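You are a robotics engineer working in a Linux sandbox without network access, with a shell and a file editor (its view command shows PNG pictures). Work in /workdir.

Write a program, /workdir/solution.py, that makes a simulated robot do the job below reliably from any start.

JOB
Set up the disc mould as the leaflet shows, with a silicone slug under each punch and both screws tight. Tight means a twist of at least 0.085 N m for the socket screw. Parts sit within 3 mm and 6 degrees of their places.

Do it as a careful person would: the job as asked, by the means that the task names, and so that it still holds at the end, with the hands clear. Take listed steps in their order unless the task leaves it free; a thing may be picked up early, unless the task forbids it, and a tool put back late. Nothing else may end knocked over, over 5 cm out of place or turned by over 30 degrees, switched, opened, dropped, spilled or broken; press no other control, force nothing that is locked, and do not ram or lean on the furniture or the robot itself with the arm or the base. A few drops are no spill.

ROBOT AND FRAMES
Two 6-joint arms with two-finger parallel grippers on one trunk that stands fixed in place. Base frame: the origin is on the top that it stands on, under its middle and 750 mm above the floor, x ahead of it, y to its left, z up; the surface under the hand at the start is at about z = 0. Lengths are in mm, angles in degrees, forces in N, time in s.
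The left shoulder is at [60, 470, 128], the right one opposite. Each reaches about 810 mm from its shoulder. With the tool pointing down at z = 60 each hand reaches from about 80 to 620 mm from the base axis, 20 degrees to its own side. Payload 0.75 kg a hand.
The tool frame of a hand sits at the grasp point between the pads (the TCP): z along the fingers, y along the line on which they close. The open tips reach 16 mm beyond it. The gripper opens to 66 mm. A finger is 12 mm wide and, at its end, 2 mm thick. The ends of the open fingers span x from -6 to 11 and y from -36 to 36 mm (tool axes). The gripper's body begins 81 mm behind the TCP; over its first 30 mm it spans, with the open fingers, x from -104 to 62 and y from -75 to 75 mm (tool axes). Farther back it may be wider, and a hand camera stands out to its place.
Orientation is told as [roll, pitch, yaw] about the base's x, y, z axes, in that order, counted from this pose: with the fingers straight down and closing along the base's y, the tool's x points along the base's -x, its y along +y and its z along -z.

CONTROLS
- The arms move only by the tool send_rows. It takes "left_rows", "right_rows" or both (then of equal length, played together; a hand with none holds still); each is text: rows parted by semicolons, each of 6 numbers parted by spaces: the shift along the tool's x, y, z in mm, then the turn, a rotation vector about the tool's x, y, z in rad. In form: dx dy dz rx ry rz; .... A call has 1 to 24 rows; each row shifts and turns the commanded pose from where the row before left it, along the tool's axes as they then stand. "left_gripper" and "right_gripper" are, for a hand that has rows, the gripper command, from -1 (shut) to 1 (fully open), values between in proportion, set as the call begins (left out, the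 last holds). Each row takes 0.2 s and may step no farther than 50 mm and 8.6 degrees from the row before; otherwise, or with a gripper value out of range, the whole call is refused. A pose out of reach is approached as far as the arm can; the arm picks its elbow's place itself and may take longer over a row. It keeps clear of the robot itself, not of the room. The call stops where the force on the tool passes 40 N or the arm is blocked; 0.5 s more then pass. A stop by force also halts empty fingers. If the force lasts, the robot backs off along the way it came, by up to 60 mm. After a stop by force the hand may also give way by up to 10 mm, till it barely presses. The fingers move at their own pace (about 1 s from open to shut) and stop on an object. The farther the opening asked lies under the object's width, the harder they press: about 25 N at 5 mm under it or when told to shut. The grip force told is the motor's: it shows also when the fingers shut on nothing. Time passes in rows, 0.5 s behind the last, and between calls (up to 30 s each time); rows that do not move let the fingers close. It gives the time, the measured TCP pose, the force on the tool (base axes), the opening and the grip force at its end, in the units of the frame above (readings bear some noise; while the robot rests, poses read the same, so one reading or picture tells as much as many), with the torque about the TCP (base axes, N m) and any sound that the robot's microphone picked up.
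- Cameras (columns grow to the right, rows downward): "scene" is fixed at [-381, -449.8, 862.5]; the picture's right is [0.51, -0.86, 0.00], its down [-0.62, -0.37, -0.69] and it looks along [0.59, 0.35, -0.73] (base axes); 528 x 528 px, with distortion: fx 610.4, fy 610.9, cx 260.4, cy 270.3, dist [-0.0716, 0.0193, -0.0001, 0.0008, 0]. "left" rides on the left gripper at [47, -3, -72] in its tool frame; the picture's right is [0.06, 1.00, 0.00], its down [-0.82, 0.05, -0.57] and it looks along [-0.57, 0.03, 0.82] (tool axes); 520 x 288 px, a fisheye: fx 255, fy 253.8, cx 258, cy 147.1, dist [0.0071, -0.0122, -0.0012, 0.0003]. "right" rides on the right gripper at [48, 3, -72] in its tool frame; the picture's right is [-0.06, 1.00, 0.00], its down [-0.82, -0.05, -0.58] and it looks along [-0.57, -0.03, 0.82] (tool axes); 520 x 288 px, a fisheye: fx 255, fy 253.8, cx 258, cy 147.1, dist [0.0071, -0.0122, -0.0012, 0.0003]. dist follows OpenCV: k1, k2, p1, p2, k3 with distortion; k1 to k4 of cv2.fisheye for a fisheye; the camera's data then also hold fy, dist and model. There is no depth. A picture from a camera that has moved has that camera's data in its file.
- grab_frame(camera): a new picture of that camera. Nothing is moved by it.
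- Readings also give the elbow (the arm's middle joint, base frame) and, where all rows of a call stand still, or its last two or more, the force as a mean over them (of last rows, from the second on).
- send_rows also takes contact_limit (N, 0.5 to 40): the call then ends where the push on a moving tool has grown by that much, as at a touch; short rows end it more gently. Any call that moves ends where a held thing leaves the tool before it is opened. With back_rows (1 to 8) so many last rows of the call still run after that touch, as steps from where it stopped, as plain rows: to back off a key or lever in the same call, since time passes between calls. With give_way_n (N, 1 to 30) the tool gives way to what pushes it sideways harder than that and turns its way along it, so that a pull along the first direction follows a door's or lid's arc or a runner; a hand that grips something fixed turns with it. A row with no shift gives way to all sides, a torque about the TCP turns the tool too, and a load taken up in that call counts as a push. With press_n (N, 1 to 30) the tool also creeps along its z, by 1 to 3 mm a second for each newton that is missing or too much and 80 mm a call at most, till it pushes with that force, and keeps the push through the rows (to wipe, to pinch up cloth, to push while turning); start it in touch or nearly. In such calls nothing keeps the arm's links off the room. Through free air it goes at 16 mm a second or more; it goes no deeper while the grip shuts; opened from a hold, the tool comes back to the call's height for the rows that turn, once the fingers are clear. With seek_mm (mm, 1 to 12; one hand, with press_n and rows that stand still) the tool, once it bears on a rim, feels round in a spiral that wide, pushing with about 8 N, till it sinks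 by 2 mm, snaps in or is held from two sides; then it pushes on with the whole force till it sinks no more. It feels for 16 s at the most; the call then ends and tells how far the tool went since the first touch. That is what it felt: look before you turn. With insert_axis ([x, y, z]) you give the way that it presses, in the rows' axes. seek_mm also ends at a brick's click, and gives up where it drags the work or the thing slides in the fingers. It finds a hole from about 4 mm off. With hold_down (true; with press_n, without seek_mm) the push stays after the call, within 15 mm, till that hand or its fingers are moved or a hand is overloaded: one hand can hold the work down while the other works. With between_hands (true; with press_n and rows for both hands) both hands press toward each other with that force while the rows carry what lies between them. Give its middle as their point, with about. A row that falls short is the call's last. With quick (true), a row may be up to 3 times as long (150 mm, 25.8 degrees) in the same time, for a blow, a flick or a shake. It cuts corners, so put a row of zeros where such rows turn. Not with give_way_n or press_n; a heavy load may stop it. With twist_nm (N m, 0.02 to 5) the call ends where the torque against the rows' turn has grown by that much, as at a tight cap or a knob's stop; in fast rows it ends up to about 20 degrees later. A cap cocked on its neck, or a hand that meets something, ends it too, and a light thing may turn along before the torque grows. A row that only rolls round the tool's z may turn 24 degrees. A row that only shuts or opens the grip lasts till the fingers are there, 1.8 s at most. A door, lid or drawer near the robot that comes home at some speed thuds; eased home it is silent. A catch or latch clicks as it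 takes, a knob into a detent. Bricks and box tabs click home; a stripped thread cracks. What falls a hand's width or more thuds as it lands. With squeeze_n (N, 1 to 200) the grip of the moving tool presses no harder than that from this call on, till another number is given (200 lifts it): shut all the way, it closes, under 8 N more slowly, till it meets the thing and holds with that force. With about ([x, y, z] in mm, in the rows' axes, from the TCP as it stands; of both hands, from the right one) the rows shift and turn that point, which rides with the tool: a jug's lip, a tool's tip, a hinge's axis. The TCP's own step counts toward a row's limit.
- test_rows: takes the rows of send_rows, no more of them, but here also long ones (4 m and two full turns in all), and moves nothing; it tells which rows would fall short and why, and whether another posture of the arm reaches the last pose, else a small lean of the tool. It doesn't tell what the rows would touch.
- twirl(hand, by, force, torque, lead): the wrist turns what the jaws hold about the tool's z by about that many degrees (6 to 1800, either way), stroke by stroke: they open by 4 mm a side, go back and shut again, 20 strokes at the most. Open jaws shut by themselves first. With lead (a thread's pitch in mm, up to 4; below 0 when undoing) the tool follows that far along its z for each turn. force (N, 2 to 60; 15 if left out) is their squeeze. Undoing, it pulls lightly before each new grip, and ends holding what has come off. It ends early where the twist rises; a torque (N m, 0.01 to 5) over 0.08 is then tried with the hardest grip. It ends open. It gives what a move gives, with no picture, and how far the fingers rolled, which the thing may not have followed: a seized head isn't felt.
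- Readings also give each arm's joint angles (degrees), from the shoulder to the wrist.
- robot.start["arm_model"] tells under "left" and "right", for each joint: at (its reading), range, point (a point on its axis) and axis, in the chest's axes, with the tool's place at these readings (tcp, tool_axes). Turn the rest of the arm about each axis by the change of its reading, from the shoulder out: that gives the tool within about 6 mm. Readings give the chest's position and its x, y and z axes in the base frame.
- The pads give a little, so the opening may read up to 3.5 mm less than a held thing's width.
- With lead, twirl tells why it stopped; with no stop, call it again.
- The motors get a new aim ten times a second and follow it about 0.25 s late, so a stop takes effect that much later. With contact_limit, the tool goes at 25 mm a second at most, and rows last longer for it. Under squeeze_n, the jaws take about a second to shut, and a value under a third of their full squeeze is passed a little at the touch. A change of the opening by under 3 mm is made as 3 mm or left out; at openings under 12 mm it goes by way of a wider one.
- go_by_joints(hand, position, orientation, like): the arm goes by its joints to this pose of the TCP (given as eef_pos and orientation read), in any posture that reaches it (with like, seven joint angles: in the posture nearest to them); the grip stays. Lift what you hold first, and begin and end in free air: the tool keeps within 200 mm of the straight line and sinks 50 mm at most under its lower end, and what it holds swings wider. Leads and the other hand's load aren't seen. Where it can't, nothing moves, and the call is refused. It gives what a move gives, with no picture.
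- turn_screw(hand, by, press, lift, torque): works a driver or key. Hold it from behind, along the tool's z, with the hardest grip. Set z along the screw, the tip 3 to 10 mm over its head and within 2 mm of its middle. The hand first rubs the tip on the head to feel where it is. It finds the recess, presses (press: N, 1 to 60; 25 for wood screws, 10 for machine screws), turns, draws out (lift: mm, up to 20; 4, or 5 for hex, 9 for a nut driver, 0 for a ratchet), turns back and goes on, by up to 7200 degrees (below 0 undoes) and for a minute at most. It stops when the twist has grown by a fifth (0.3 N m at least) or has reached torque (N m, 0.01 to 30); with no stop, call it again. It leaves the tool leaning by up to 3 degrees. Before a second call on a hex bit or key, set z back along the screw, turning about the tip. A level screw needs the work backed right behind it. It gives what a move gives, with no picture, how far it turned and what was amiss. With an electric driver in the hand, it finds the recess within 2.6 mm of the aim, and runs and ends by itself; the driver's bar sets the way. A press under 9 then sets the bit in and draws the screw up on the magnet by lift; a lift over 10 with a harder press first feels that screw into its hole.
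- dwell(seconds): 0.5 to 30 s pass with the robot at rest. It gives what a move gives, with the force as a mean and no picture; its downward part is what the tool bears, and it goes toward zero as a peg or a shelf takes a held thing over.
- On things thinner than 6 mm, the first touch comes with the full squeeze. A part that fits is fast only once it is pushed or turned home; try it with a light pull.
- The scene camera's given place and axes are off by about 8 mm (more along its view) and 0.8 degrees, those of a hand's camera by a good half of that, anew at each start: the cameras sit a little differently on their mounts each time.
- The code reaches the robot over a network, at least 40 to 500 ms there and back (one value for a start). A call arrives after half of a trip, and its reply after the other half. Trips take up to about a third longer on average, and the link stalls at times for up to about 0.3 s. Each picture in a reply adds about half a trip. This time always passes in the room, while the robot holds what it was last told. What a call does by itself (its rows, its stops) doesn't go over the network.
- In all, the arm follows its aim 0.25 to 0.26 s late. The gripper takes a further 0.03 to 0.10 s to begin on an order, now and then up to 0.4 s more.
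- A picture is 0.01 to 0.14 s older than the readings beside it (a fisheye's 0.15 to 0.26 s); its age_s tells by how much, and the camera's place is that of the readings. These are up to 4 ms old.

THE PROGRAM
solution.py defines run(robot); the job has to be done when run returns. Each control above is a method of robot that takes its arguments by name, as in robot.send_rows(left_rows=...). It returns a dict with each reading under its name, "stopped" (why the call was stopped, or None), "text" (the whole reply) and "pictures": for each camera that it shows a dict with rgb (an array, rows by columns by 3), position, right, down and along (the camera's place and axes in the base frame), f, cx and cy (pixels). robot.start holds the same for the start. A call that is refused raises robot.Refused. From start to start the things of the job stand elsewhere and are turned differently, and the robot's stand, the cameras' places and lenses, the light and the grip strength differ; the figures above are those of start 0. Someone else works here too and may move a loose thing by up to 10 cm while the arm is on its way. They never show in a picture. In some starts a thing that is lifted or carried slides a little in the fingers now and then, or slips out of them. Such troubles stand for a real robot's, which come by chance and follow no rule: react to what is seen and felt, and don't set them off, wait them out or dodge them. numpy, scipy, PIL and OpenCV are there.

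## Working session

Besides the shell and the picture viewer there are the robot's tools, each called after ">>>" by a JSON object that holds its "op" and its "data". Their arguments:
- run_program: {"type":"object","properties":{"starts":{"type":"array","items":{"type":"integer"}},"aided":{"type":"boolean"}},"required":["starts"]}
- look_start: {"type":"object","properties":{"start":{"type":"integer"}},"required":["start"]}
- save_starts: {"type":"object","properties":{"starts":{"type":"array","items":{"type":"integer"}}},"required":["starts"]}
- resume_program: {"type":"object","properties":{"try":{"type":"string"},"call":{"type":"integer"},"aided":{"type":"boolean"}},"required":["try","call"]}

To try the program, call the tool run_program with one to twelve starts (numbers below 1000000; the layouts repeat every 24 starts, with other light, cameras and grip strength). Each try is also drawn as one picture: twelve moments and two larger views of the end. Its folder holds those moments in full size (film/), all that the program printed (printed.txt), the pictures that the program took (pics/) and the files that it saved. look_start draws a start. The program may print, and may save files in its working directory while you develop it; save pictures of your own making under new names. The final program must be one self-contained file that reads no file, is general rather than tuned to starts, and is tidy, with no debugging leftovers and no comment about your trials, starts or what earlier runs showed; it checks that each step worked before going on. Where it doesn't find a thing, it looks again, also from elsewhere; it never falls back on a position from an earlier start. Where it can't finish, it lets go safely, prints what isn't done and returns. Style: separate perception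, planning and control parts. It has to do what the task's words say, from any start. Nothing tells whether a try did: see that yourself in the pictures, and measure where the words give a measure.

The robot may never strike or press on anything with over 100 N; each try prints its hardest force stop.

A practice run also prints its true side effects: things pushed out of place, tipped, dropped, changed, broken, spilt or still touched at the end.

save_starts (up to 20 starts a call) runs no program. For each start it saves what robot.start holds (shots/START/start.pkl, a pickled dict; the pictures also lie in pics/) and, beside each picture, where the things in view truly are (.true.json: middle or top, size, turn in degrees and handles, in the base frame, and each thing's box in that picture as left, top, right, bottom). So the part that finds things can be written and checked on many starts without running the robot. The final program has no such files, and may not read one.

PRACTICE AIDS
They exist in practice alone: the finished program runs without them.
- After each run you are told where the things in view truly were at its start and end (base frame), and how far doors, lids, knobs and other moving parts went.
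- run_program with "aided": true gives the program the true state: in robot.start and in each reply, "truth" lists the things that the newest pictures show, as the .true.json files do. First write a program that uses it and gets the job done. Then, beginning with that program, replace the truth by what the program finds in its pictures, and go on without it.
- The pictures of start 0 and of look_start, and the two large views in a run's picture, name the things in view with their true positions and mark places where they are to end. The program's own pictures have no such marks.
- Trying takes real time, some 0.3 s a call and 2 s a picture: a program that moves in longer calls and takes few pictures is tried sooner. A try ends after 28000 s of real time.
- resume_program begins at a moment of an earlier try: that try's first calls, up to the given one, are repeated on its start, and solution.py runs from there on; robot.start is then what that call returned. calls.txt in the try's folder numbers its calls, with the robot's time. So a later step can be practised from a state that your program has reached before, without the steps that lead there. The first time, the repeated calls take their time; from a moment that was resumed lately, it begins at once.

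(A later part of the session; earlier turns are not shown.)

```bash
cd /workdir && cat src/00_head.py src/10_shapes.py src/20_picture.py
```

```text
"""Sets up the disc mould: inserts, retainer plate, screws, slugs, punches, pillars, press plate, thermometer.

Parts of the file:
  shapes      what the parts and the robot measure
  perception  shapes fitted to the pictures of the hand cameras, and the arms calibrated from them
  planning    kinematics, clearances, choice of grasps and paths
  control     moves, grips and insertions
  job         the leaflet's steps, each one checked

Lengths are in mm. Poses are 4 x 4 matrices; a_b is the pose of frame b in frame a.
"""
import copy
import itertools
from dataclasses import dataclass, field

import cv2
import numpy as np
from numpy.linalg import inv, norm
from scipy.spatial.transform import Rotation

UP = np.array([0.0, 0.0, 1.0])
TOOL_DOWN = np.diag([-1.0, 1.0, -1.0])


class Trouble(Exception):
    """A step did not work."""


def pose(position=(0, 0, 0), rotation=None):
    matrix = np.eye(4)
    matrix[:3, 3] = position
    if rotation is not None:
        matrix[:3, :3] = rotation
    return matrix


def turn(rotvec):
    return cv2.Rodrigues(np.array(rotvec, float))[0]


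def rotvec_of(rotation):
    return Rotation.from_matrix(rotation).as_rotvec()


def flat_pose(x, y, yaw=0.0, z=0.0):
    """An upright pose; yaw in degrees."""
    return pose((x, y, z), turn(UP * np.radians(yaw)))


def yaw_of(matrix):
    return np.degrees(np.arctan2(matrix[1, 0], matrix[0, 0]))


def tilt_of(matrix):
    return np.degrees(np.arccos(np.clip(matrix[2, 2], -1, 1)))


def wrap(degrees, period=360.0):
    return (degrees + period / 2) % period - period / 2


def step_pose(step):
    """The pose of a shift and a rotation vector."""
    return pose(step[:3], turn(step[3:6]))


def step_of(matrix):
    return np.r_[matrix[:3, 3], rotvec_of(matrix[:3, :3])]


def pose_gap(a, b):
    """Shift and turn, in their parent's axes, that take pose b to pose a."""
    return np.r_[a[:3, 3] - b[:3, 3], rotvec_of(a[:3, :3] @ b[:3, :3].T)]


def shifted(matrix, shift):
    return pose(shift) @ matrix


def carry(matrix, points):
    return np.asarray(points, float) @ matrix[:3, :3].T + matrix[:3, 3]


# ======================================================================================================
# Shapes
# ======================================================================================================

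def ring(x, y, z, radius, count):
    """Points and tangents of a level circle."""
    angle = (np.arange(count) + 0.5) * 2 * np.pi / count
    cos, sin, one = np.cos(angle), np.sin(angle), np.ones(count)
    return np.c_[x + radius * cos, y + radius * sin, z * one], np.c_[-sin, cos, 0 * one]


def line(start, end, count):
    """Points and tangents of a straight edge."""
    start, span = np.array(start, float), np.subtract(end, start, dtype=float)
    share = (np.arange(count) + 0.5) / count
    return start + share[:, None] * span, np.tile(span / norm(span), (count, 1))


def join(curves):
    return np.vstack([c[0] for c in curves]), np.vstack([c[1] for c in curves])


def sight_span(start, end, low, high):
    """The shares of sight lines, from start to end, between which one coordinate lies within low..high."""
    run = np.where(np.abs(end - start) < 1e-9, 1e-9, end - start)
    a, b = (low - start) / run, (high - start) / run
    return np.minimum(a, b), np.maximum(a, b)


@dataclass(frozen=True)
class Round:
    """A turned part, standing on z = 0: cylinders (radius, from z, to z), and the radius of a bore in its top."""
    name: str
    colour: str
    steps: tuple
    bore: float = 0.0

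    @property
    def height(self):
        return self.steps[-1][2]

    @property
    def radius(self):
        return max(step[0] for step in self.steps)

    def top_edges(self):
        radii = [r for r in (self.steps[-1][0], self.bore) if r]
        return join([ring(0, 0, self.height, r, 24) for r in radii])

    def edges(self, eye):
        """The edges that an eye at this place of the part's frame can see."""
        curves = [ring(0, 0, self.height, self.bore, 36)] if self.bore else []
        bearing, distance = np.arctan2(eye[1], eye[0]), norm(eye[:2])
        for radius, low, high in self.steps:
            count = int(np.clip(4 * radius, 20, 48))
            curves += [ring(0, 0, low, radius, count), ring(0, 0, high, radius, count)]
            if distance > 1.3 * radius:
                for angle in bearing + np.arccos(radius / distance) * np.array([-1, 1]):
                    x, y = radius * np.cos(angle), radius * np.sin(angle)
                    curves.append(line((x, y, low), (x, y, high), int(np.clip((high - low) / 2.5, 2, 30))))
        points, tangents = join(curves)
        seen = ~self.hides(points, eye, -0.05)
        return points[seen], tangents[seen]

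    def hides(self, points, eye, swell):
        hidden = np.zeros(len(points), bool)
        run = (eye - points)[:, :2]
        nearest = -(points[:, :2] * run).sum(1) / ((run ** 2).sum(1) + 1e-9)
        for radius, low, high in self.steps:
            first, last = sight_span(points[:, 2], eye[2], low - swell, high + swell)
            first, last = np.maximum(first, 0), np.minimum(last, 1)
            share = np.clip(nearest, first, np.maximum(first, last))
            hidden |= (first < last) & (norm(points[:, :2] + share[:, None] * run, axis=1) < radius + swell)
        return hidden

    def face(self):
        """Points of the top face."""
        outer = self.steps[-1][0]
        radii = [(outer + self.bore) / 2] if self.bore else [0.3 * outer, 0.65 * outer]
        return join([ring(0, 0, self.height, r, 16) for r in radii])[0]

    def surround(self, margin):
        """Points of the ground around it."""
        return ring(0, 0, 0, self.radius + margin, 24)[0]

    def skin(self):
        """Points all over it."""
        return np.vstack([ring(0, 0, z, r, 8)[0] for r, low, high in self.steps
                          for z in np.linspace(low, high, int((high - low) / 15) + 2)])

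    def distance(self, points):
        out = norm(points[:, :2], axis=1)
        return np.min([np.hypot(np.maximum(out - r, 0), np.maximum(np.maximum(low - points[:, 2], points[:, 2] - high), 0))
                       for r, low, high in self.steps], axis=0)


@dataclass(frozen=True)
class Block:
    """A flat part, lying on z = 0 about its middle, with holes (x, y, radius) in its top."""
    name: str
    colour: str
    length: float
    width: float
    height: float
    holes: tuple = ()

    def corners(self, z, margin=0.0):
        x, y = self.length / 2 + margin, self.width / 2 + margin
        return np.array([(x, y, z), (-x, y, z), (-x, -y, z), (x, -y, z)])

    def rim(self, z, spacing, margin=0.0):
        corners = self.corners(z, margin)
        return [line(a, b, int(norm(b - a) / spacing) + 1) for a, b in zip(corners, np.roll(corners, -1, 0))]

    def top_edges(self):
        return join(self.rim(self.height, 8) + [ring(x, y, self.height, r, 16) for x, y, r in self.holes if r > 5])

    def edges(self, eye):
        return join(self.rim(self.height, 3.5)
                    + [ring(x, y, self.height, r, int(np.clip(3.5 * r, 12, 40))) for x, y, r in self.holes])

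    def hides(self, points, eye, swell):
        half = np.array([self.length, self.width, self.height]) / 2
        middle = UP * half
        first, last = sight_span(points, eye, middle - half - swell, middle + half + swell)
        return np.maximum(first.max(1), 0) < np.minimum(last.min(1), 1)

    def face(self):
        x, y = np.meshgrid(np.linspace(-0.46, 0.46, 13) * self.length, np.linspace(-0.38, 0.38, 4) * self.width)
        points = np.c_[x.ravel(), y.ravel(), np.full(x.size, self.height)]
        for x, y, radius in self.holes:
            points = points[norm(points[:, :2] - (x, y), axis=1) > radius + 2]
        return points

    def surround(self, margin):
        return join(self.rim(0, 15, margin))[0]

    def skin(self):
        return join(self.rim(0, 20) + self.rim(self.height, 20) + [(self.corners(0), self.corners(0))])[0]

    def distance(self, points):
        half = np.array([self.length, self.width, self.height]) / 2
        return norm(np.maximum(np.abs(points - UP * half) - half, 0), axis=1)


@dataclass(frozen=True)
class Stack:
    """Things that are put together and seen as one."""
    members: tuple

    def edges(self, eye):
        curves = []
        for member in self.members:
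            points, tangents = member.shape.edges(carry(inv(member.pose), eye))
            points, tangents = carry(member.pose, points), tangents @ member.pose[:3, :3].T
            seen = ~hidden_by([other for other in self.members if other is not member], points, eye)
            curves.append((points[seen], tangents[seen]))
        return join(curves)


def hidden_by(things, points, eye):
    hidden = np.zeros(len(points), bool)
    for thing in things:
        own = inv(thing.pose)
        hidden |= thing.shape.hides(carry(own, points), carry(own, eye), 0.7)
    return hidden


def holes(places, radius, shift=0.0):
    return tuple((x + shift, y, radius) for x, y in places)


# Places in the bolster's frame; its x runs toward the thermometer's end.
POCKETS = ((-48.0, 0.0), (-12.0, 0.0), (24.0, 0.0))
SCREW_HOLES = ((-80.0, -13.0), (56.0, 13.0))
PILLAR_HOLES = ((-80.0, 13.0), (56.0, -13.0))
THERMOMETER_HOLE = (88.0, 0.0)
PLATE_MIDDLE = (-12.0, 0.0)

BOLSTER = Block("bolster", "steel", 200.0, 66.0, 28.0, holes(POCKETS, 15.2) + holes(PILLAR_HOLES, 6.1)
                + holes(SCREW_HOLES, 2.6) + holes([THERMOMETER_HOLE], 3.0))
RETAINER = Block("retainer plate", "red", 160.0, 50.0, 12.0, holes(POCKETS, 12.9, 12) + holes(PILLAR_HOLES, 6.6, 12)
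                 + holes(SCREW_HOLES, 3.4, 12))
PRESS_PLATE = Block("press plate", "blue", 160.0, 50.0, 12.0, holes(PILLAR_HOLES, 6.8, 12))
RACK = Block("rack", "beige", 240.0, 40.0, 26.0)
INSERT = Round("insert", "steel", ((14.75, 0.0, 18.3), (12.25, 18.3, 39.6)), bore=9.0)
SLUG = Round("slug", "white", ((8.3, 1.0, 10.3),))
PUNCH = Round("punch", "brass", ((8.4, 0.0, 16.0), (11.95, 16.0, 26.7)))
SCREW = Round("screw", "black", ((2.5, 0.0, 19.0), (4.65, 19.0, 26.0)))
PILLAR = Round("pillar", "steel", ((5.85, 0.0, 79.3),))
THERMOMETER = Round("thermometer", "white", ((2.9, 0.0, 37.5), (14.6, 37.5, 46.5)))
KEY_STAND = Block("key's stand", "beige", 60.0, 45.0, 18.0)
KEY_ROOM = Block("hex key", "black", 130.0, 50.0, 23.0)
RACK_SLOTS = ((SCREW, -99.5, 13.0), (SCREW, -57.5, 13.0), (PILLAR, -10.0, 4.0), (PILLAR, 40.0, 4.0),
              (THERMOMETER, 98.0, 4.0))
LEAFLET_WIDTH, LEAFLET_HEIGHT, LEAFLET_LEAN = 400.0, 300.0, 22.0

# The point of the tool, between the fingertips, at which parts are gripped.
PINCH = np.array([3.0, 0.0, 15.5])


class Fingers:
    """The fingers in the tool's frame. Their y is counted outward from the half opening."""

    TIP_NEAR = np.array([8.47, 0.22, 16.7])
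    TIP_FAR = np.array([-1.52, -0.09, 15.76])
    ROOT_FAR = np.array([-21.83, 5.59, -40.0])
    BACK_NEAR = np.array([17.15, 22.87, -30.0])

    def __init__(self, opening):
        self.opening = opening

    def both(self, points):
        return [np.multiply(points, (1, side, 1)) + (0, side * self.opening / 2, 0) for side in (-1, 1)]

    def edges(self, eye):
        curves = []
        for near, far, root, back in self.both([self.TIP_NEAR, self.TIP_FAR, self.ROOT_FAR, self.BACK_NEAR]):
            curves += [line(0.85 * near + 0.15 * far, 0.15 * near + 0.85 * far, 8), line(far, root, 30),
                       line(near, 0.4 * near + 0.6 * back, 24)]
        return join(curves)

    def outlines(self):
        """For each finger, its outline from the back over the tip to the root."""
        near, far, root, back = self.TIP_NEAR, self.TIP_FAR, self.ROOT_FAR, self.BACK_NEAR
        return self.both([back, (back + near) / 2, near, far, (far + root) / 2, root, 1.3 * root - 0.3 * far])


@dataclass(eq=False)
class Thing:
    """A shape at a pose."""
    shape: object
    pose: np.ndarray

    @property
    def place(self):
        return self.pose[:3, 3]

    def seen_from(self, frame):
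        return Thing(self.shape, inv(frame) @ self.pose)


# ======================================================================================================
# Perception: pictures, and shapes fitted to their edges
# ======================================================================================================

class Picture:
    """A picture of a hand camera, with the arm's joints and the fingers' opening at that moment."""

    def __init__(self, data, side, joints, opening):
        self.side, self.joints, self.opening = side, joints, opening
        self.focal = np.array([data["f"], data["fy"]])
        self.centre = np.array([data["cx"], data["cy"]])
        self.distortion = np.asarray(data["dist"], float)
        self.rgb = cv2.GaussianBlur(np.asarray(data["rgb"], np.float32), (0, 0), 0.7)
        rows, columns = self.rgb.shape[:2]
        self.lens = np.zeros((rows, columns), np.uint8)
        cv2.circle(self.lens, (columns // 2, rows // 2), columns // 2 - 4, 1, -1)
        self.lens[:3] = self.lens[-3:] = 0
        self.clear = self.lens

    def bend(self, angle):
        k, square = self.distortion, angle ** 2
        return 1 + square * (k[0] + square * (k[1] + square * (k[2] + square * k[3])))

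    def project(self, points):
        out = np.hypot(points[..., 0], points[..., 1]) + 1e-9
        angle = np.minimum(np.arctan2(out, points[..., 2]), 1.6)
        return self.centre + self.focal * points[..., :2] * (angle * self.bend(angle) / out)[..., None]

    def rays(self, pixels):
        flat = (pixels - self.centre) / self.focal
        bent = norm(flat, axis=-1, keepdims=True) + 1e-9
        angle = bent
        for _ in range(5):
            angle = bent / self.bend(angle)
        return np.concatenate([flat / bent * np.sin(angle), np.cos(angle)], axis=-1)

    def mask_fingers(self, tool_camera):
        covered = np.zeros_like(self.lens)
        rows, columns = covered.shape
        for outline, edge in zip(Fingers(self.opening).outlines(), (-40, columns + 40)):
            pixels = self.project(carry(inv(tool_camera), outline))
            knuckle = pixels[0, 1] - 14
            pixels = np.r_[pixels, [(edge, rows + 100), (edge, knuckle), (pixels[0, 0], knuckle)]]
            cv2.fillPoly(covered, [np.round(pixels).astype(np.int32)], 1)
        self.clear = self.lens * (cv2.dilate(covered, np.ones((5, 5))) == 0)

    def shows(self, pixels):
        column, row = np.round(pixels[..., 0]).astype(int), np.round(pixels[..., 1]).astype(int)
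        rows, columns = self.clear.shape
        return self.clear[np.clip(row, 0, rows - 1), np.clip(column, 0, columns - 1)] > 0

    def sample(self, pixels, image=None):
        """Values at pixels, which come as rows of points."""
        pixels = np.asarray(pixels, np.float32)
        return cv2.remap(self.rgb if image is None else image, pixels[..., 0], pixels[..., 1], cv2.INTER_CUBIC,
                         borderMode=cv2.BORDER_REPLICATE)

    def edges_across(self, pixels, normals, reach, keep=3):
        """Offsets along the normals, and strengths (0 to 1), of the strongest edges near each pixel."""
        offsets = np.arange(-np.ceil(reach) - 1, np.ceil(reach) + 1.01, 0.5)
        tangents = normals[:, ::-1] * (1, -1)
        profile = np.mean([self.sample((pixels + side * tangents)[:, None] + offsets[:, None] * normals[:, None])
                           for side in (-1, 0, 1)], axis=0)
        slope = norm(profile[:, 2:] - profile[:, :-2], axis=2)
        before, here, after = slope[:, :-2], slope[:, 1:-1], slope[:, 2:]
        peaks = np.where((here > before) & (here >= after), here, 0)
        within = np.clip(0.5 * (before - after) / np.minimum(before - 2 * here + after, -1e-6), -0.5, 0.5)
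        best = np.argsort(-peaks, axis=1)[:, :keep]
        strength = np.take_along_axis(peaks, best, 1) ** 2
        return offsets[2:-2][best] + 0.5 * np.take_along_axis(within, best, 1), strength / (strength + 7.0 ** 2)


@dataclass
class Fit:
    """A part's pose in the camera's frame. The information is that of a small step in the part's own frame."""
    pose: np.ndarray
    score: float = 0.0
    seen: float = 0.0
    information: np.ndarray = field(default_factory=lambda: np.zeros((6, 6)))


def spread(shift, degrees):
    """The covariance of a small step, from standard deviations."""
    return np.diag(np.r_[np.broadcast_to(shift, 3), np.radians(np.broadcast_to(degrees, 3))] ** 2)


def adjoint(a_b):
    """Maps a small step in frame b to the same motion as a step in frame a."""
    rotation = a_b[:3, :3]
    return np.block([[rotation, np.cross(a_b[:3, 3], rotation.T).T], [np.zeros((3, 3)), rotation]])


def spread_in(a_b, covariance):
    """A covariance given in frame b, seen in frame a."""
    return adjoint(a_b) @ covariance @ adjoint(a_b).T


def visible_edges(picture, shape, camera_part, blockers):
    """The shape's edge points that the picture shows, their pixels and normals, and their share of all its edges."""
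    part_camera = inv(camera_part)
    points, tangents = shape.edges(part_camera[:3, 3])
    in_camera = carry(camera_part, points)
    pixels = picture.project(in_camera)
    seen = picture.shows(pixels) & ~hidden_by(blockers, in_camera, np.zeros(3))
    along = picture.project(carry(camera_part, points[seen] + 0.1 * tangents[seen])) - pixels[seen]
    normals = along[:, ::-1] * (1, -1) / (norm(along, axis=1, keepdims=True) + 1e-12)
    return points[seen], pixels[seen], normals, seen.mean()


COARSE = (7.0, 5.0, 3.5, 2.2, 1.4, 1.0, 0.8)
FINE = (3.0, 2.0, 1.3, 0.9, 0.8)


def fit_shape(picture, shape, guess, covariance, widths=FINE, blockers=(), start=None):
    """Moves a shape from its guessed pose until its edges lie on the picture's, searching ever more narrowly.

    The covariance tells how far the guess may be off. Blockers are things in the camera's frame that hide edges.
    """
    current, prior = guess if start is None else start, inv(covariance)
    nudges = np.array([0.01] * 3 + [1e-4] * 3)
    for width in widths:
        points, pixels, normals, seen = visible_edges(picture, shape, current, blockers)
        if len(points) < 10:
            return Fit(current)
        offsets, strength = picture.edges_across(pixels, normals, max(3.0, 2 * width))

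        def slide(at):
            return ((picture.project(carry(at, points)) - pixels) * normals).sum(1)

        slopes = np.stack([slide(current @ step_pose(step)) for step in np.diag(nudges)], 1) / nudges
        for _ in range(3):
            misses = offsets - slide(current)[:, None]
            weights = strength * np.exp(-0.5 * (misses / width) ** 2)
            weights /= (weights.sum(1, keepdims=True) + 0.15) * (1.5 * width) ** 2
            information = slopes.T @ (slopes * weights.sum(1)[:, None])
            pull = slopes.T @ (weights * misses).sum(1) - prior @ step_of(inv(guess) @ current)
            current = current @ step_pose(np.linalg.solve(information + prior, pull))
    return Fit(current, (strength * np.exp(-0.5 * misses ** 2)).max(1).mean(), seen, information)


def fit_around(picture, shape, guess, covariance, offsets, widths=FINE, blockers=()):
    """The best fit among those that start from these offsets of the guess, given in the part's frame."""
    fits = [fit_shape(picture, shape, guess, covariance, widths, blockers, guess @ offset) for offset in offsets]
    return max(fits, key=lambda fit: fit.score * min(fit.seen, 0.5))


def star(radius, count=6):
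    """No shift, and shifts of this length in all level directions."""
    return [pose()] + [pose(shift) for shift in ring(0, 0, 0, radius, count)[0]]
```

```bash
cd /workdir && cat src/22_calib.py src/24_find.py src/26_bench.py
```

```text
# ======================================================================================================
# Perception: where the hands truly are
# ======================================================================================================

MOUNT_SPREAD = ((4.0, 3.5, 5.5), 0.45)
READING_SPREAD = spread(0.35, 0.12)


def fit_mount(pictures, tool_camera):
    """The camera's true pose on the gripper and its covariance, from the fingers in its pictures."""
    covariance, guess, fingers = spread(*MOUNT_SPREAD), inv(tool_camera), Fingers(pictures[0].opening)
    blend = copy.copy(pictures[0])
    blend.rgb = np.mean([picture.rgb for picture in pictures], axis=0)
    starts = [pose(shift) for shift in itertools.product(range(-12, 13, 4), range(-10, 11, 4), (-10, 0, 10))]
    best = fit_around(blend, fingers, guess, covariance, starts, COARSE)
    if best.score < 0.5:
        raise Trouble("the hand camera does not show the fingers")
    fits = [fit_shape(picture, fingers, guess, covariance, start=best.pose) for picture in pictures]
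    best = max(fits, key=lambda fit: fit.score)
    fits = [fit for fit in fits if fit.score > 0.9 * best.score]
    step = np.mean([step_of(inv(best.pose) @ fit.pose) for fit in fits], axis=0)
    return inv(best.pose @ step_pose(step)), inv(inv(covariance) + 2 * best.information)


@dataclass
class Sighting:
    """A flat part on the bench, as one picture shows it."""
    side: str
    joints: np.ndarray
    fit: Fit
    landmark: Thing


class Calibration:
    """Turns joint readings into true poses. It learns the arms' errors from flat parts seen from several places.

    Per arm it estimates six joint offsets, the sag of shoulder and elbow, and a small step of the camera's mount.
    """

    SIZE = 14

    def __init__(self, arms):
        self.arms = arms
        self.errors = {side: np.zeros(self.SIZE) for side in arms}
        self.mounts, self.priors = {}, {}
        self.sightings = []

    def set_mount(self, side, tool_camera, covariance):
        self.mounts[side] = tool_camera
        prior = np.diag(np.r_[1.2, 0.8, 0.8, 3.0, 1.5, 2.0, 0.5, 0.5, np.ones(6)] ** 2)
        prior[8:, 8:] = covariance
        self.priors[side] = inv(prior)

    def mount(self, side):
        return step_pose(self.errors[side][8:]) @ self.mounts[side]

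    def error_map(self, side, joints):
        """The joints' errors per unit of the first eight estimated values."""
        _, points, _ = self.arms[side].chain(joints)
        levers = [norm((points[4] - points[k])[:2]) / 300 - typical for k, typical in ((1, 1.3), (2, 0.9))]
        return np.c_[np.eye(6), np.eye(6)[:, 1:3] * levers]

    def offset(self, side, joints):
        return self.error_map(side, joints) @ self.errors[side][:8]

    def tool(self, side, joints):
        """The true pose of the tool at these joint readings."""
        return self.arms[side].tool(joints + self.offset(side, joints))

    def camera(self, picture):
        return self.tool(picture.side, picture.joints) @ self.mount(picture.side)

    def joints(self, side, tool):
        """The joint readings at which the tool truly has this pose."""
        true = self.arms[side].joints(tool)
        return true - self.offset(side, true - self.offset(side, true))

    def add(self, picture, fit, landmark):
        self.sightings.append(Sighting(picture.side, picture.joints, fit, landmark))
        for _ in range(2):
            self.improve()

    def improve(self):
        """One Gauss-Newton step on the arms' errors and the landmarks' places."""
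        landmarks = list({id(s.landmark): s.landmark for s in self.sightings}.values())
        first = {side: k * self.SIZE for k, side in enumerate(self.arms)}
        base = self.SIZE * len(self.arms)
        size = base + 3 * len(landmarks)
        normal, pull = 1e-6 * np.eye(size), np.zeros(size)
        for side, prior in self.priors.items():
            own = slice(first[side], first[side] + self.SIZE)
            normal[own, own] += prior
            pull[own] -= prior @ self.errors[side]
        for sighting in self.sightings:
            side, error_map = sighting.side, self.error_map(sighting.side, sighting.joints)
            true = sighting.joints + error_map @ self.errors[side][:8]
            tool_part = self.mount(side) @ sighting.fit.pose
            seen = self.arms[side].tool(true) @ tool_part
            miss = step_of(inv(sighting.landmark.pose) @ seen)
            slopes = np.zeros((6, size))
            by_joints = np.kron(np.eye(2), seen[:3, :3].T) @ self.arms[side].jacobian(true, seen[:3, 3])
            slopes[:, first[side]:first[side] + self.SIZE] = np.c_[by_joints @ error_map, adjoint(inv(tool_part))]
            at = base + 3 * landmarks.index(sighting.landmark)
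            slopes[(0, 1, 5), (at, at + 1, at + 2)] = -1
            weight = inv(inv(sighting.fit.information + inv(spread(50, 20))) + spread_in(inv(tool_part), READING_SPREAD))
            weight /= 1 + miss @ weight @ miss / 60 * (len(self.sightings) > 6)
            normal += slopes.T @ weight @ slopes
            pull -= slopes.T @ weight @ miss
        step = np.linalg.solve(normal, pull)
        for side in self.arms:
            self.errors[side] += step[first[side]:first[side] + self.SIZE]
        for landmark, (x, y, yaw) in zip(landmarks, step[base:].reshape(-1, 3)):
            landmark.pose = landmark.pose @ flat_pose(x, y, np.degrees(yaw))


# ======================================================================================================
# Perception: finding things anywhere in a picture
# ======================================================================================================

BENCH_LOW, BENCH_HIGH = np.array([-130.0, -560.0]), np.array([520.0, 560.0])


def tints(rgb):
    """Red against green, blue against green (both logarithmic), and green."""
    logs = np.log(np.maximum(rgb, 0) + 8)
    return logs[..., 0] - logs[..., 1], logs[..., 2] - logs[..., 1], rgb[..., 1]


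def has_colour(rgb, colour):
    red, blue, green = tints(rgb)
    neutral = (np.abs(red) < 0.13) & (np.abs(blue) < 0.16)
    return {"mat": (red < -0.09) & (blue < 0.1),
            "steel": neutral & (green > 45),
            "white": neutral & (green > 115),
            "red": red > 0.3,
            "blue": (red < -0.25) & (blue > 0.08),
            "brass": (red > -0.06) & ((blue < -0.25) | (green > 235)),
            "beige": (red > -0.06) & (red < 0.3) & (blue < 0.0) & (green > 70),
            "black": (np.abs(red) < 0.25) & (np.abs(blue) < 0.3)}[colour]


class Overhead:
    """A picture redrawn as a map of one level over the bench. Rows run along x and columns along y."""

    def __init__(self, picture, camera, level, cell):
        reach = 1.7 * (camera[2, 3] - level)
        low, high = np.maximum(camera[:2, 3] - reach, BENCH_LOW), np.minimum(camera[:2, 3] + reach, BENCH_HIGH)
        x, y = np.meshgrid(*[np.arange(a, max(b, a + 20), cell) for a, b in zip(low, high)], indexing="ij")
        self.cell, self.points = cell, np.dstack([x, y, np.full(x.shape, level)])
        pixels = picture.project(carry(inv(camera), self.points))
        self.rgb = picture.sample(pixels)
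        self.valid = picture.shows(pixels) & (norm(self.points[..., :2] - camera[:2, 3], axis=2) < reach)

    def edge_field(self, blur):
        """Edges as vectors of doubled angle and of length up to one, so that light and dark may be either way."""
        along_x, along_y = (cv2.Sobel(self.rgb, -1, *order, scale=0.125) for order in ((0, 1), (1, 0)))
        xx, xy, yy = ((a * b).sum(2) for a, b in ((along_x, along_x), (along_x, along_y), (along_y, along_y)))
        weight = cv2.erode(self.valid.astype(np.float32), np.ones((3, 3))) / (xx + yy + 6.0 ** 2)
        return [cv2.GaussianBlur(part * weight, (0, 0), blur) for part in (xx - yy, 2 * xy)]

    def matches(self, shape, count, blur=0.7):
        """The upright poses at which the edges of the shape's top match best."""
        field_parts, valid = self.edge_field(blur), self.valid.astype(np.float32)
        points, tangents = shape.top_edges()
        half = int(norm(points[:, :2], axis=1).max() / self.cell) + 2
        best, best_yaw = np.zeros(valid.shape, np.float32), np.zeros(valid.shape)
        for yaw in np.arange(0.0, 360.0 if shape is BOLSTER else 180.0, 4.0) if isinstance(shape, Block) else [0.0]:
            cells = np.round(carry(flat_pose(0, 0, yaw), points)[:, :2] / self.cell).astype(int) + half
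            doubled = 2 * (np.arctan2(tangents[:, 1], tangents[:, 0]) + np.radians(yaw + 90))
            sums = []
            for image, weights in zip([*field_parts, valid], (np.cos(doubled), np.sin(doubled), 1.0)):
                kernel = np.zeros((2 * half + 1, 2 * half + 1), np.float32)
                np.add.at(kernel, tuple(cells.T), weights)
                sums.append(cv2.filter2D(image, -1, kernel / len(points), borderType=cv2.BORDER_CONSTANT))
            score = (sums[0] + sums[1]) / np.maximum(sums[2], 0.7)
            best, best_yaw = np.maximum(best, score), np.where(score > best, yaw, best_yaw)
        peaks = np.argwhere((best > 0.22) & (best == cv2.dilate(best, np.ones((7, 7)))))
        peaks = sorted(map(tuple, peaks), key=lambda peak: -best[peak])[:count]
        return [flat_pose(*self.points[peak][:2], best_yaw[peak], self.points[peak][2] - shape.height) for peak in peaks]


def colour_share(picture, points, colour, blockers=()):
    """The share of these points, given in the camera's frame, that show a colour; None if too few are in sight."""
    pixels = picture.project(points)
    seen = picture.shows(pixels) & ~hidden_by(blockers, points, np.zeros(3))
    return has_colour(picture.sample(pixels[seen][None]), colour).mean() if seen.sum() > 5 else None


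def looks_like(picture, shape, camera_part, blockers):
    """Whether the top has the shape's colour, with the mat around it."""
    own = colour_share(picture, carry(camera_part, shape.face()), shape.colour, blockers)
    around = colour_share(picture, carry(camera_part, shape.surround(9)), "mat", [*blockers, Thing(shape, camera_part)])
    return own is not None and own > 0.55 and (around is None or around > 0.45)


def find_loose(picture, camera, shape, others, rough=False):
    """Fits of all things of one shape that stand on the mat, the best first. Rough is for an uncalibrated arm."""
    flat = isinstance(shape, Block)
    cell = 2.5 if flat else float(np.clip((camera[2, 3] - shape.height) / 220, 0.7, 1.3))
    blockers, found = [other.seen_from(camera) for other in others], []
    for guess in Overhead(picture, camera, shape.height, cell).matches(shape, 5 if flat else 14):
        taken = others + [Thing(shape, camera @ fit.pose) for fit in found]
        if any(thing.shape.distance(carry(inv(thing.pose), guess[None, :3, 3] + 5 * UP))[0] < 7 for thing in taken):
            continue
        guess = inv(camera) @ guess
        if not looks_like(picture, shape, guess, blockers):
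            continue
        covariance = spread_in(inv(guess), spread(9, 3)) if rough else spread((3, 3, 1.5), (0.4, 0.4, 3))
        starts = [pose(), flat_pose(0, 0, 180)] if shape is BOLSTER else [pose()]
        fit = max((fit_around(picture, shape, guess @ start, covariance, star(4, 4) if rough else [pose()],
                              COARSE if flat else FINE, blockers) for start in starts), key=lambda fit: fit.score)
        if fit.score > (0.72 if flat else 0.58) and fit.seen > 0.5 and looks_like(picture, shape, fit.pose, blockers):
            found.append(fit)
    return sorted(found, key=lambda fit: -fit.score)


def paper_rim(picture, camera, others):
    """Points of the bench at which, going ahead, the mat gives way to paper."""
    view = Overhead(picture, camera, 0.0, 3.0)
    paper, mat = (has_colour(view.rgb, colour) & view.valid for colour in ("white", "mat"))
    paper |= has_colour(view.rgb, "beige") & (view.rgb[..., 1] > 170) & view.valid
    rim = np.roll(paper, -1, 0) & paper & ~np.roll(paper, 1, 0) & (np.roll(mat, 2, 0) | np.roll(mat, 4, 0))
    points = view.points[rim & (view.points[..., 0] > 180)]
    for thing in others:
        own = inv(thing.pose)
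        points = points[~thing.shape.hides(carry(own, points), carry(own, camera[:3, 3]), 9.0)]
    return points


def fit_leaflet(rim):
    """The leaflet on its stand, which leans back from the longest straight part of the rim; None if there is none."""
    best = (25, None, None)
    for yaw in np.arange(-50.0, 50.0, 1.5):
        points = carry(flat_pose(0, 0, -yaw), rim)
        counts = np.convolve(np.bincount(np.clip(points[:, 0] / 3, 0, 400).astype(int), minlength=4), np.ones(4), "same")
        if counts.max() > best[0]:
            best = (counts.max(), yaw, points[np.abs(points[:, 0] - 3 * counts.argmax()) < 8])
    _, yaw, points = best
    if yaw is None:
        return None
    first, last = np.percentile(points[:, 1], (1, 99))
    width = max(last - first, 2 * LEAFLET_WIDTH - (last - first)) + 30
    foot = flat_pose(0, 0, yaw) @ pose((np.median(points[:, 0]), (first + last) / 2, 0))
    return Thing(Block("leaflet", "white", 80.0, width, LEAFLET_HEIGHT),
                 foot @ pose(rotation=turn((0, np.radians(LEAFLET_LEAN), 0))) @ pose((40, 0, 0)))


# ======================================================================================================
# Perception: what lies where
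# ======================================================================================================

HELD_SPREAD = spread((0.7, 0.3, 0.5), (0.8, 2.0, 1))
SLID_SPREAD = spread((3.0, 0.5, 4.0), (2, 8, 3))
SLIDES = [step_pose((x, 0, z, 0, np.radians(pivot), 0)) for x in (-4, 0, 4) for z in (-3, 0, 3, 7) for pivot in (-10, 0, 10)]


@dataclass(eq=False)
class Holder(Thing):
    """The mould or the rack, with what stands in it. Members are in its frame, and the first is its own body."""
    members: list

    @property
    def whole(self):
        return Stack(tuple(self.members))


@dataclass(eq=False)
class Held(Thing):
    """A thing in the tool's frame. Fits start from its anchor, so that their errors do not add up."""
    anchor: np.ndarray
    planned: np.ndarray


def upright(matrix, level=None):
    return flat_pose(*matrix[:2, 3], yaw_of(matrix), matrix[2, 3] if level is None else level)


def within(picture, camera, thing):
    """The share of a thing's top that lies in the picture, and not too far off."""
    points = carry(inv(camera) @ thing.pose, thing.shape.face())
    return np.mean(picture.shows(picture.project(points)) & (norm(points, axis=1) < 420))


class Bench:
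    """The things on the bench, as the pictures have shown them."""

    def __init__(self, calibration):
        self.calibration = calibration
        self.mould = self.rack = self.leaflet = self.key = None
        self.racked = [Thing(RACK, pose()), *(Thing(shape, pose((x, 0, z))) for shape, x, z in RACK_SLOTS)]
        self.loose = []

    def things(self, without=None):
        """Everything that is known, in the base frame."""
        joined = [Thing(member.shape, holder.pose @ member.pose) for holder in (self.mould, self.rack) if holder
                  for member in holder.members if without not in (holder, member)]
        return joined + [thing for thing in (*self.loose, self.leaflet) if thing and thing is not without]

    def blockers(self, camera, without=None):
        return [thing.seen_from(camera) for thing in (*self.things(without), *MAST)]

    def pose_of(self, part):
        return self.rack.pose @ part.pose if part in self.racked else part.pose

    def spares(self, shape):
        return [part for part in self.loose + (self.racked if self.rack else []) if part.shape is shape]

    def forget(self, part):
        (self.racked if part in self.racked else self.loose).remove(part)

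    def fits_of(self, thing, pictures):
        """For each picture that should show a thing, its fit there."""
        pairs = []
        for picture in pictures:
            camera = self.calibration.camera(picture)
            if within(picture, camera, thing) > 0.4:
                blockers = self.blockers(camera, thing)
                fit = fit_around(picture, thing.whole if isinstance(thing, Holder) else thing.shape, inv(camera) @ thing.pose,
                                 spread((4, 4, 2), (0.6, 0.6, 2)), star(4, 3), COARSE[1:], blockers)
                if not looks_like(picture, thing.shape, fit.pose, blockers):
                    fit.score = min(fit.score, 0.3)
                pairs += [(picture, fit)] * bool(fit.seen > 0.3)
        return pairs

    def candidates(self, shape, pictures):
        """Things of one shape that are not known yet, those that most pictures agree on first."""
        found = []
        for picture in pictures:
            camera = self.calibration.camera(picture)
            for fit in find_loose(picture, camera, shape, [*self.things(), *MAST]):
                seen = upright(camera @ fit.pose, 0.0)
                found += ([Holder(RACK, seen @ flat_pose(0, 0, half), self.racked) for half in (0, 180)] if shape is RACK
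                          else [Thing(shape, seen)])
        distinct = [a for k, a in enumerate(found)
                    if not any(norm(pose_gap(a.pose, b.pose) * (1, 1, 1, 9, 9, 9)) < 5 for b in found[:k])]
        support = {thing: sum(fit.seen ** 2 * (fit.score - 0.5) for _, fit in self.fits_of(thing, pictures))
                   for thing in distinct}
        ranked = []
        for thing in sorted(distinct, key=lambda thing: -support[thing]):
            if support[thing] > 0.04 and all(norm(thing.place - other.place) > 18 for other in ranked):
                ranked.append(thing)
        note('cands', shape.name, [(t.place[:2].round().tolist(), round(float(support[t]), 2)) for t in ranked])  #DEV
        return ranked

    def learn_from(self, thing, pictures):
        """Calibrates the arms on a flat thing."""
        for picture, fit in self.fits_of(thing, pictures):
            if fit.score > (0.6 if thing is self.rack else 0.75) and fit.seen > 0.45:
                self.calibration.add(picture, fit, thing)

    def find_mould(self, pictures):
        """Finds the bolster with arms that are not calibrated yet, and takes a first calibration from it."""
        sightings = [(picture, fit) for picture in pictures
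                     for fit in find_loose(picture, self.calibration.camera(picture), BOLSTER, list(MAST), rough=True)]
        sightings.sort(key=lambda pair: -pair[1].seen * (pair[1].score - 0.65))
        mould, chosen = None, {}
        for picture, fit in sightings:
            seen = upright(self.calibration.camera(picture) @ fit.pose, 0.0)
            note('bolster', picture.side, '%.2f %.2f' % (fit.score, fit.seen), seen[:2, 3], round(yaw_of(seen)))  #DEV
            mould = mould or Holder(BOLSTER, seen, [Thing(BOLSTER, pose())])
            if abs(wrap(yaw_of(seen) - yaw_of(mould.pose))) < 15 and norm(seen[:3, 3] - mould.place) < 70:
                chosen.setdefault(picture.side, (picture, fit))
        if len(chosen) < len(self.calibration.arms):
            return False
        self.mould = mould
        for picture, fit in chosen.values():
            self.calibration.add(picture, fit, mould)
        return True

    def find_mould_again(self, pictures):
        """Finds the mould, with all that is in it, by its uppermost plate."""
        plate = [member for member in self.mould.members if isinstance(member.shape, Block)][-1]
        best = (0.08, None)
        for picture in pictures:
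            camera = self.calibration.camera(picture)
            for guess in Overhead(picture, camera, plate.place[2] + plate.shape.height, 2.5).matches(plate.shape, 2):
                for half in (0, 180):
                    fit = fit_shape(picture, self.mould.whole, inv(camera) @ guess @ flat_pose(0, 0, half) @ inv(plate.pose),
                                    spread((4, 4, 2), (0.6, 0.6, 3)), COARSE[1:])
                    best = max(best, (fit.seen * (fit.score - 0.6), camera @ fit.pose), key=lambda option: option[0])
        if best[1] is not None:
            self.mould.pose = upright(best[1], 0.0)
        return best[1] is not None

    def find_leaflet(self, pictures):
        self.leaflet = None
        self.leaflet = fit_leaflet(np.vstack([paper_rim(p, self.calibration.camera(p), self.things()) for p in pictures]))

    def find_rack(self, pictures):
        self.rack = None
        self.rack = next(iter(self.candidates(RACK, pictures)), None)

    def find_key(self, pictures):
        for stand in self.candidates(KEY_STAND, pictures)[:1]:
            self.key = Thing(KEY_ROOM, stand.pose)

    def find_parts(self, shape, count, pictures):
        """Drops the loose things of a shape that the pictures show to be gone, and makes up their number."""
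        for thing in [thing for thing in self.loose if thing.shape is shape]:
            fits = self.fits_of(thing, pictures)
            if fits and max(fit.score for _, fit in fits) < 0.5:
                self.loose.remove(thing)
        missing = count - len(self.spares(shape))
        if missing > 0:
            self.loose += self.candidates(shape, pictures)[:missing]

    def see_holder(self, picture, holder, blockers=(), guess=None):
        """The pose at which a picture shows the mould or the rack; None if it is not near its place.

        Its known place follows if it has been pushed.
        """
        camera = self.calibration.camera(picture)
        guess = inv(camera) @ (holder.pose if guess is None else guess)
        fit = fit_around(picture, holder.whole, guess, spread((2, 2, 2.5), (0.35, 0.35, 0.5)),
                         [pose(UP * z) for z in (0, -3, 3)], COARSE[2:], blockers)
        if fit.score < 0.6 and fit.seen > 0.12:
            fit = fit_around(picture, holder.whole, guess, spread((5, 5, 2.5), (0.35, 0.35, 2.5)), star(7), COARSE, blockers)
        note('  group %s %.2f %.2f' % (holder.shape.name, fit.score, fit.seen), step_of(inv(guess) @ fit.pose) * DEG)  #DEV
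        if fit.score < 0.55 or fit.seen < 0.12:
            return None
        seen = camera @ fit.pose
        if norm(pose_gap(seen, holder.pose) * (1, 1, 0, 0, 0, 80)) > 2.5:
            holder.pose = upright(seen, 0.0)
        return seen

    def see_member(self, picture, mould, member, blockers=(), rise=0.2):
        """The fit, in the mould's frame, of a part that is in it. It may stand higher by about rise."""
        camera_mould = inv(self.calibration.camera(picture)) @ mould
        others = [*blockers, *(Thing(m.shape, camera_mould @ m.pose) for m in self.mould.members if m is not member)]
        fit = fit_around(picture, member.shape, camera_mould @ member.pose, spread((0.4, 0.4, rise), (rise / 4, rise / 4, 0.5)),
                         [pose(UP * z) for z in np.arange(0, 3 * rise, 3)], FINE[1:], others)
        fit.pose = inv(camera_mould) @ fit.pose
        return fit

    def see_spare(self, picture, part, guess=None):
        """Where a picture shows a part that is still to be set in; None if it is not near its place or the guess."""
        camera, reach = self.calibration.camera(picture), 6.0 if guess is None else 2.0
        if guess is None and part in self.racked:
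            rack = self.see_holder(picture, self.rack)
            if rack is not None:
                guess, reach = upright(rack @ part.pose), 2.0
        guess = self.pose_of(part) if guess is None else guess
        blockers, flat = self.blockers(camera, part), isinstance(part.shape, Block)
        fit = fit_around(picture, part.shape, inv(camera) @ guess, spread((reach, reach, 2 if flat else 0.3), (0.3, 0.3, 3)),
                         star(reach), COARSE if reach > 3 else FINE, blockers)
        note('  spare %s %.2f %.2f' % (part.shape.name, fit.score, fit.seen), (camera @ fit.pose)[:3, 3] - guess[:3, 3])  #DEV
        share = colour_share(picture, carry(fit.pose, part.shape.face()), part.shape.colour, blockers)
        if fit.score < (0.4 if part in self.racked else 0.5) or share is None or share < 0.4:
            return None
        return upright(camera @ fit.pose)

    def see_held(self, picture, held):
        """Updates a held part's pose in the tool's frame. Returns the fit's score."""
        mount = self.calibration.mount(picture.side)
        guess, pinch = inv(mount) @ held.anchor, inv(held.anchor) @ pose(PINCH)
        fit = fit_shape(picture, held.shape, guess, spread_in(pinch, HELD_SPREAD), FINE[1:])
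        slid = fit_around(picture, held.shape, guess, spread_in(pinch, SLID_SPREAD),
                          [pinch @ slide @ inv(pinch) for slide in SLIDES])
        note('  held %.2f %.2f' % (fit.score, fit.seen), step_of(inv(pinch) @ inv(guess) @ fit.pose @ pinch) * DEG, 'slid %.2f' % slid.score, step_of(inv(pinch) @ inv(guess) @ slid.pose @ pinch) * DEG, picture.opening)  #DEV
        if slid.score > fit.score + (0.3 if held.shape is SLUG else 0.18):
            fit, held.anchor = slid, mount @ slid.pose
        held.pose = mount @ fit.pose
        return fit.score
```

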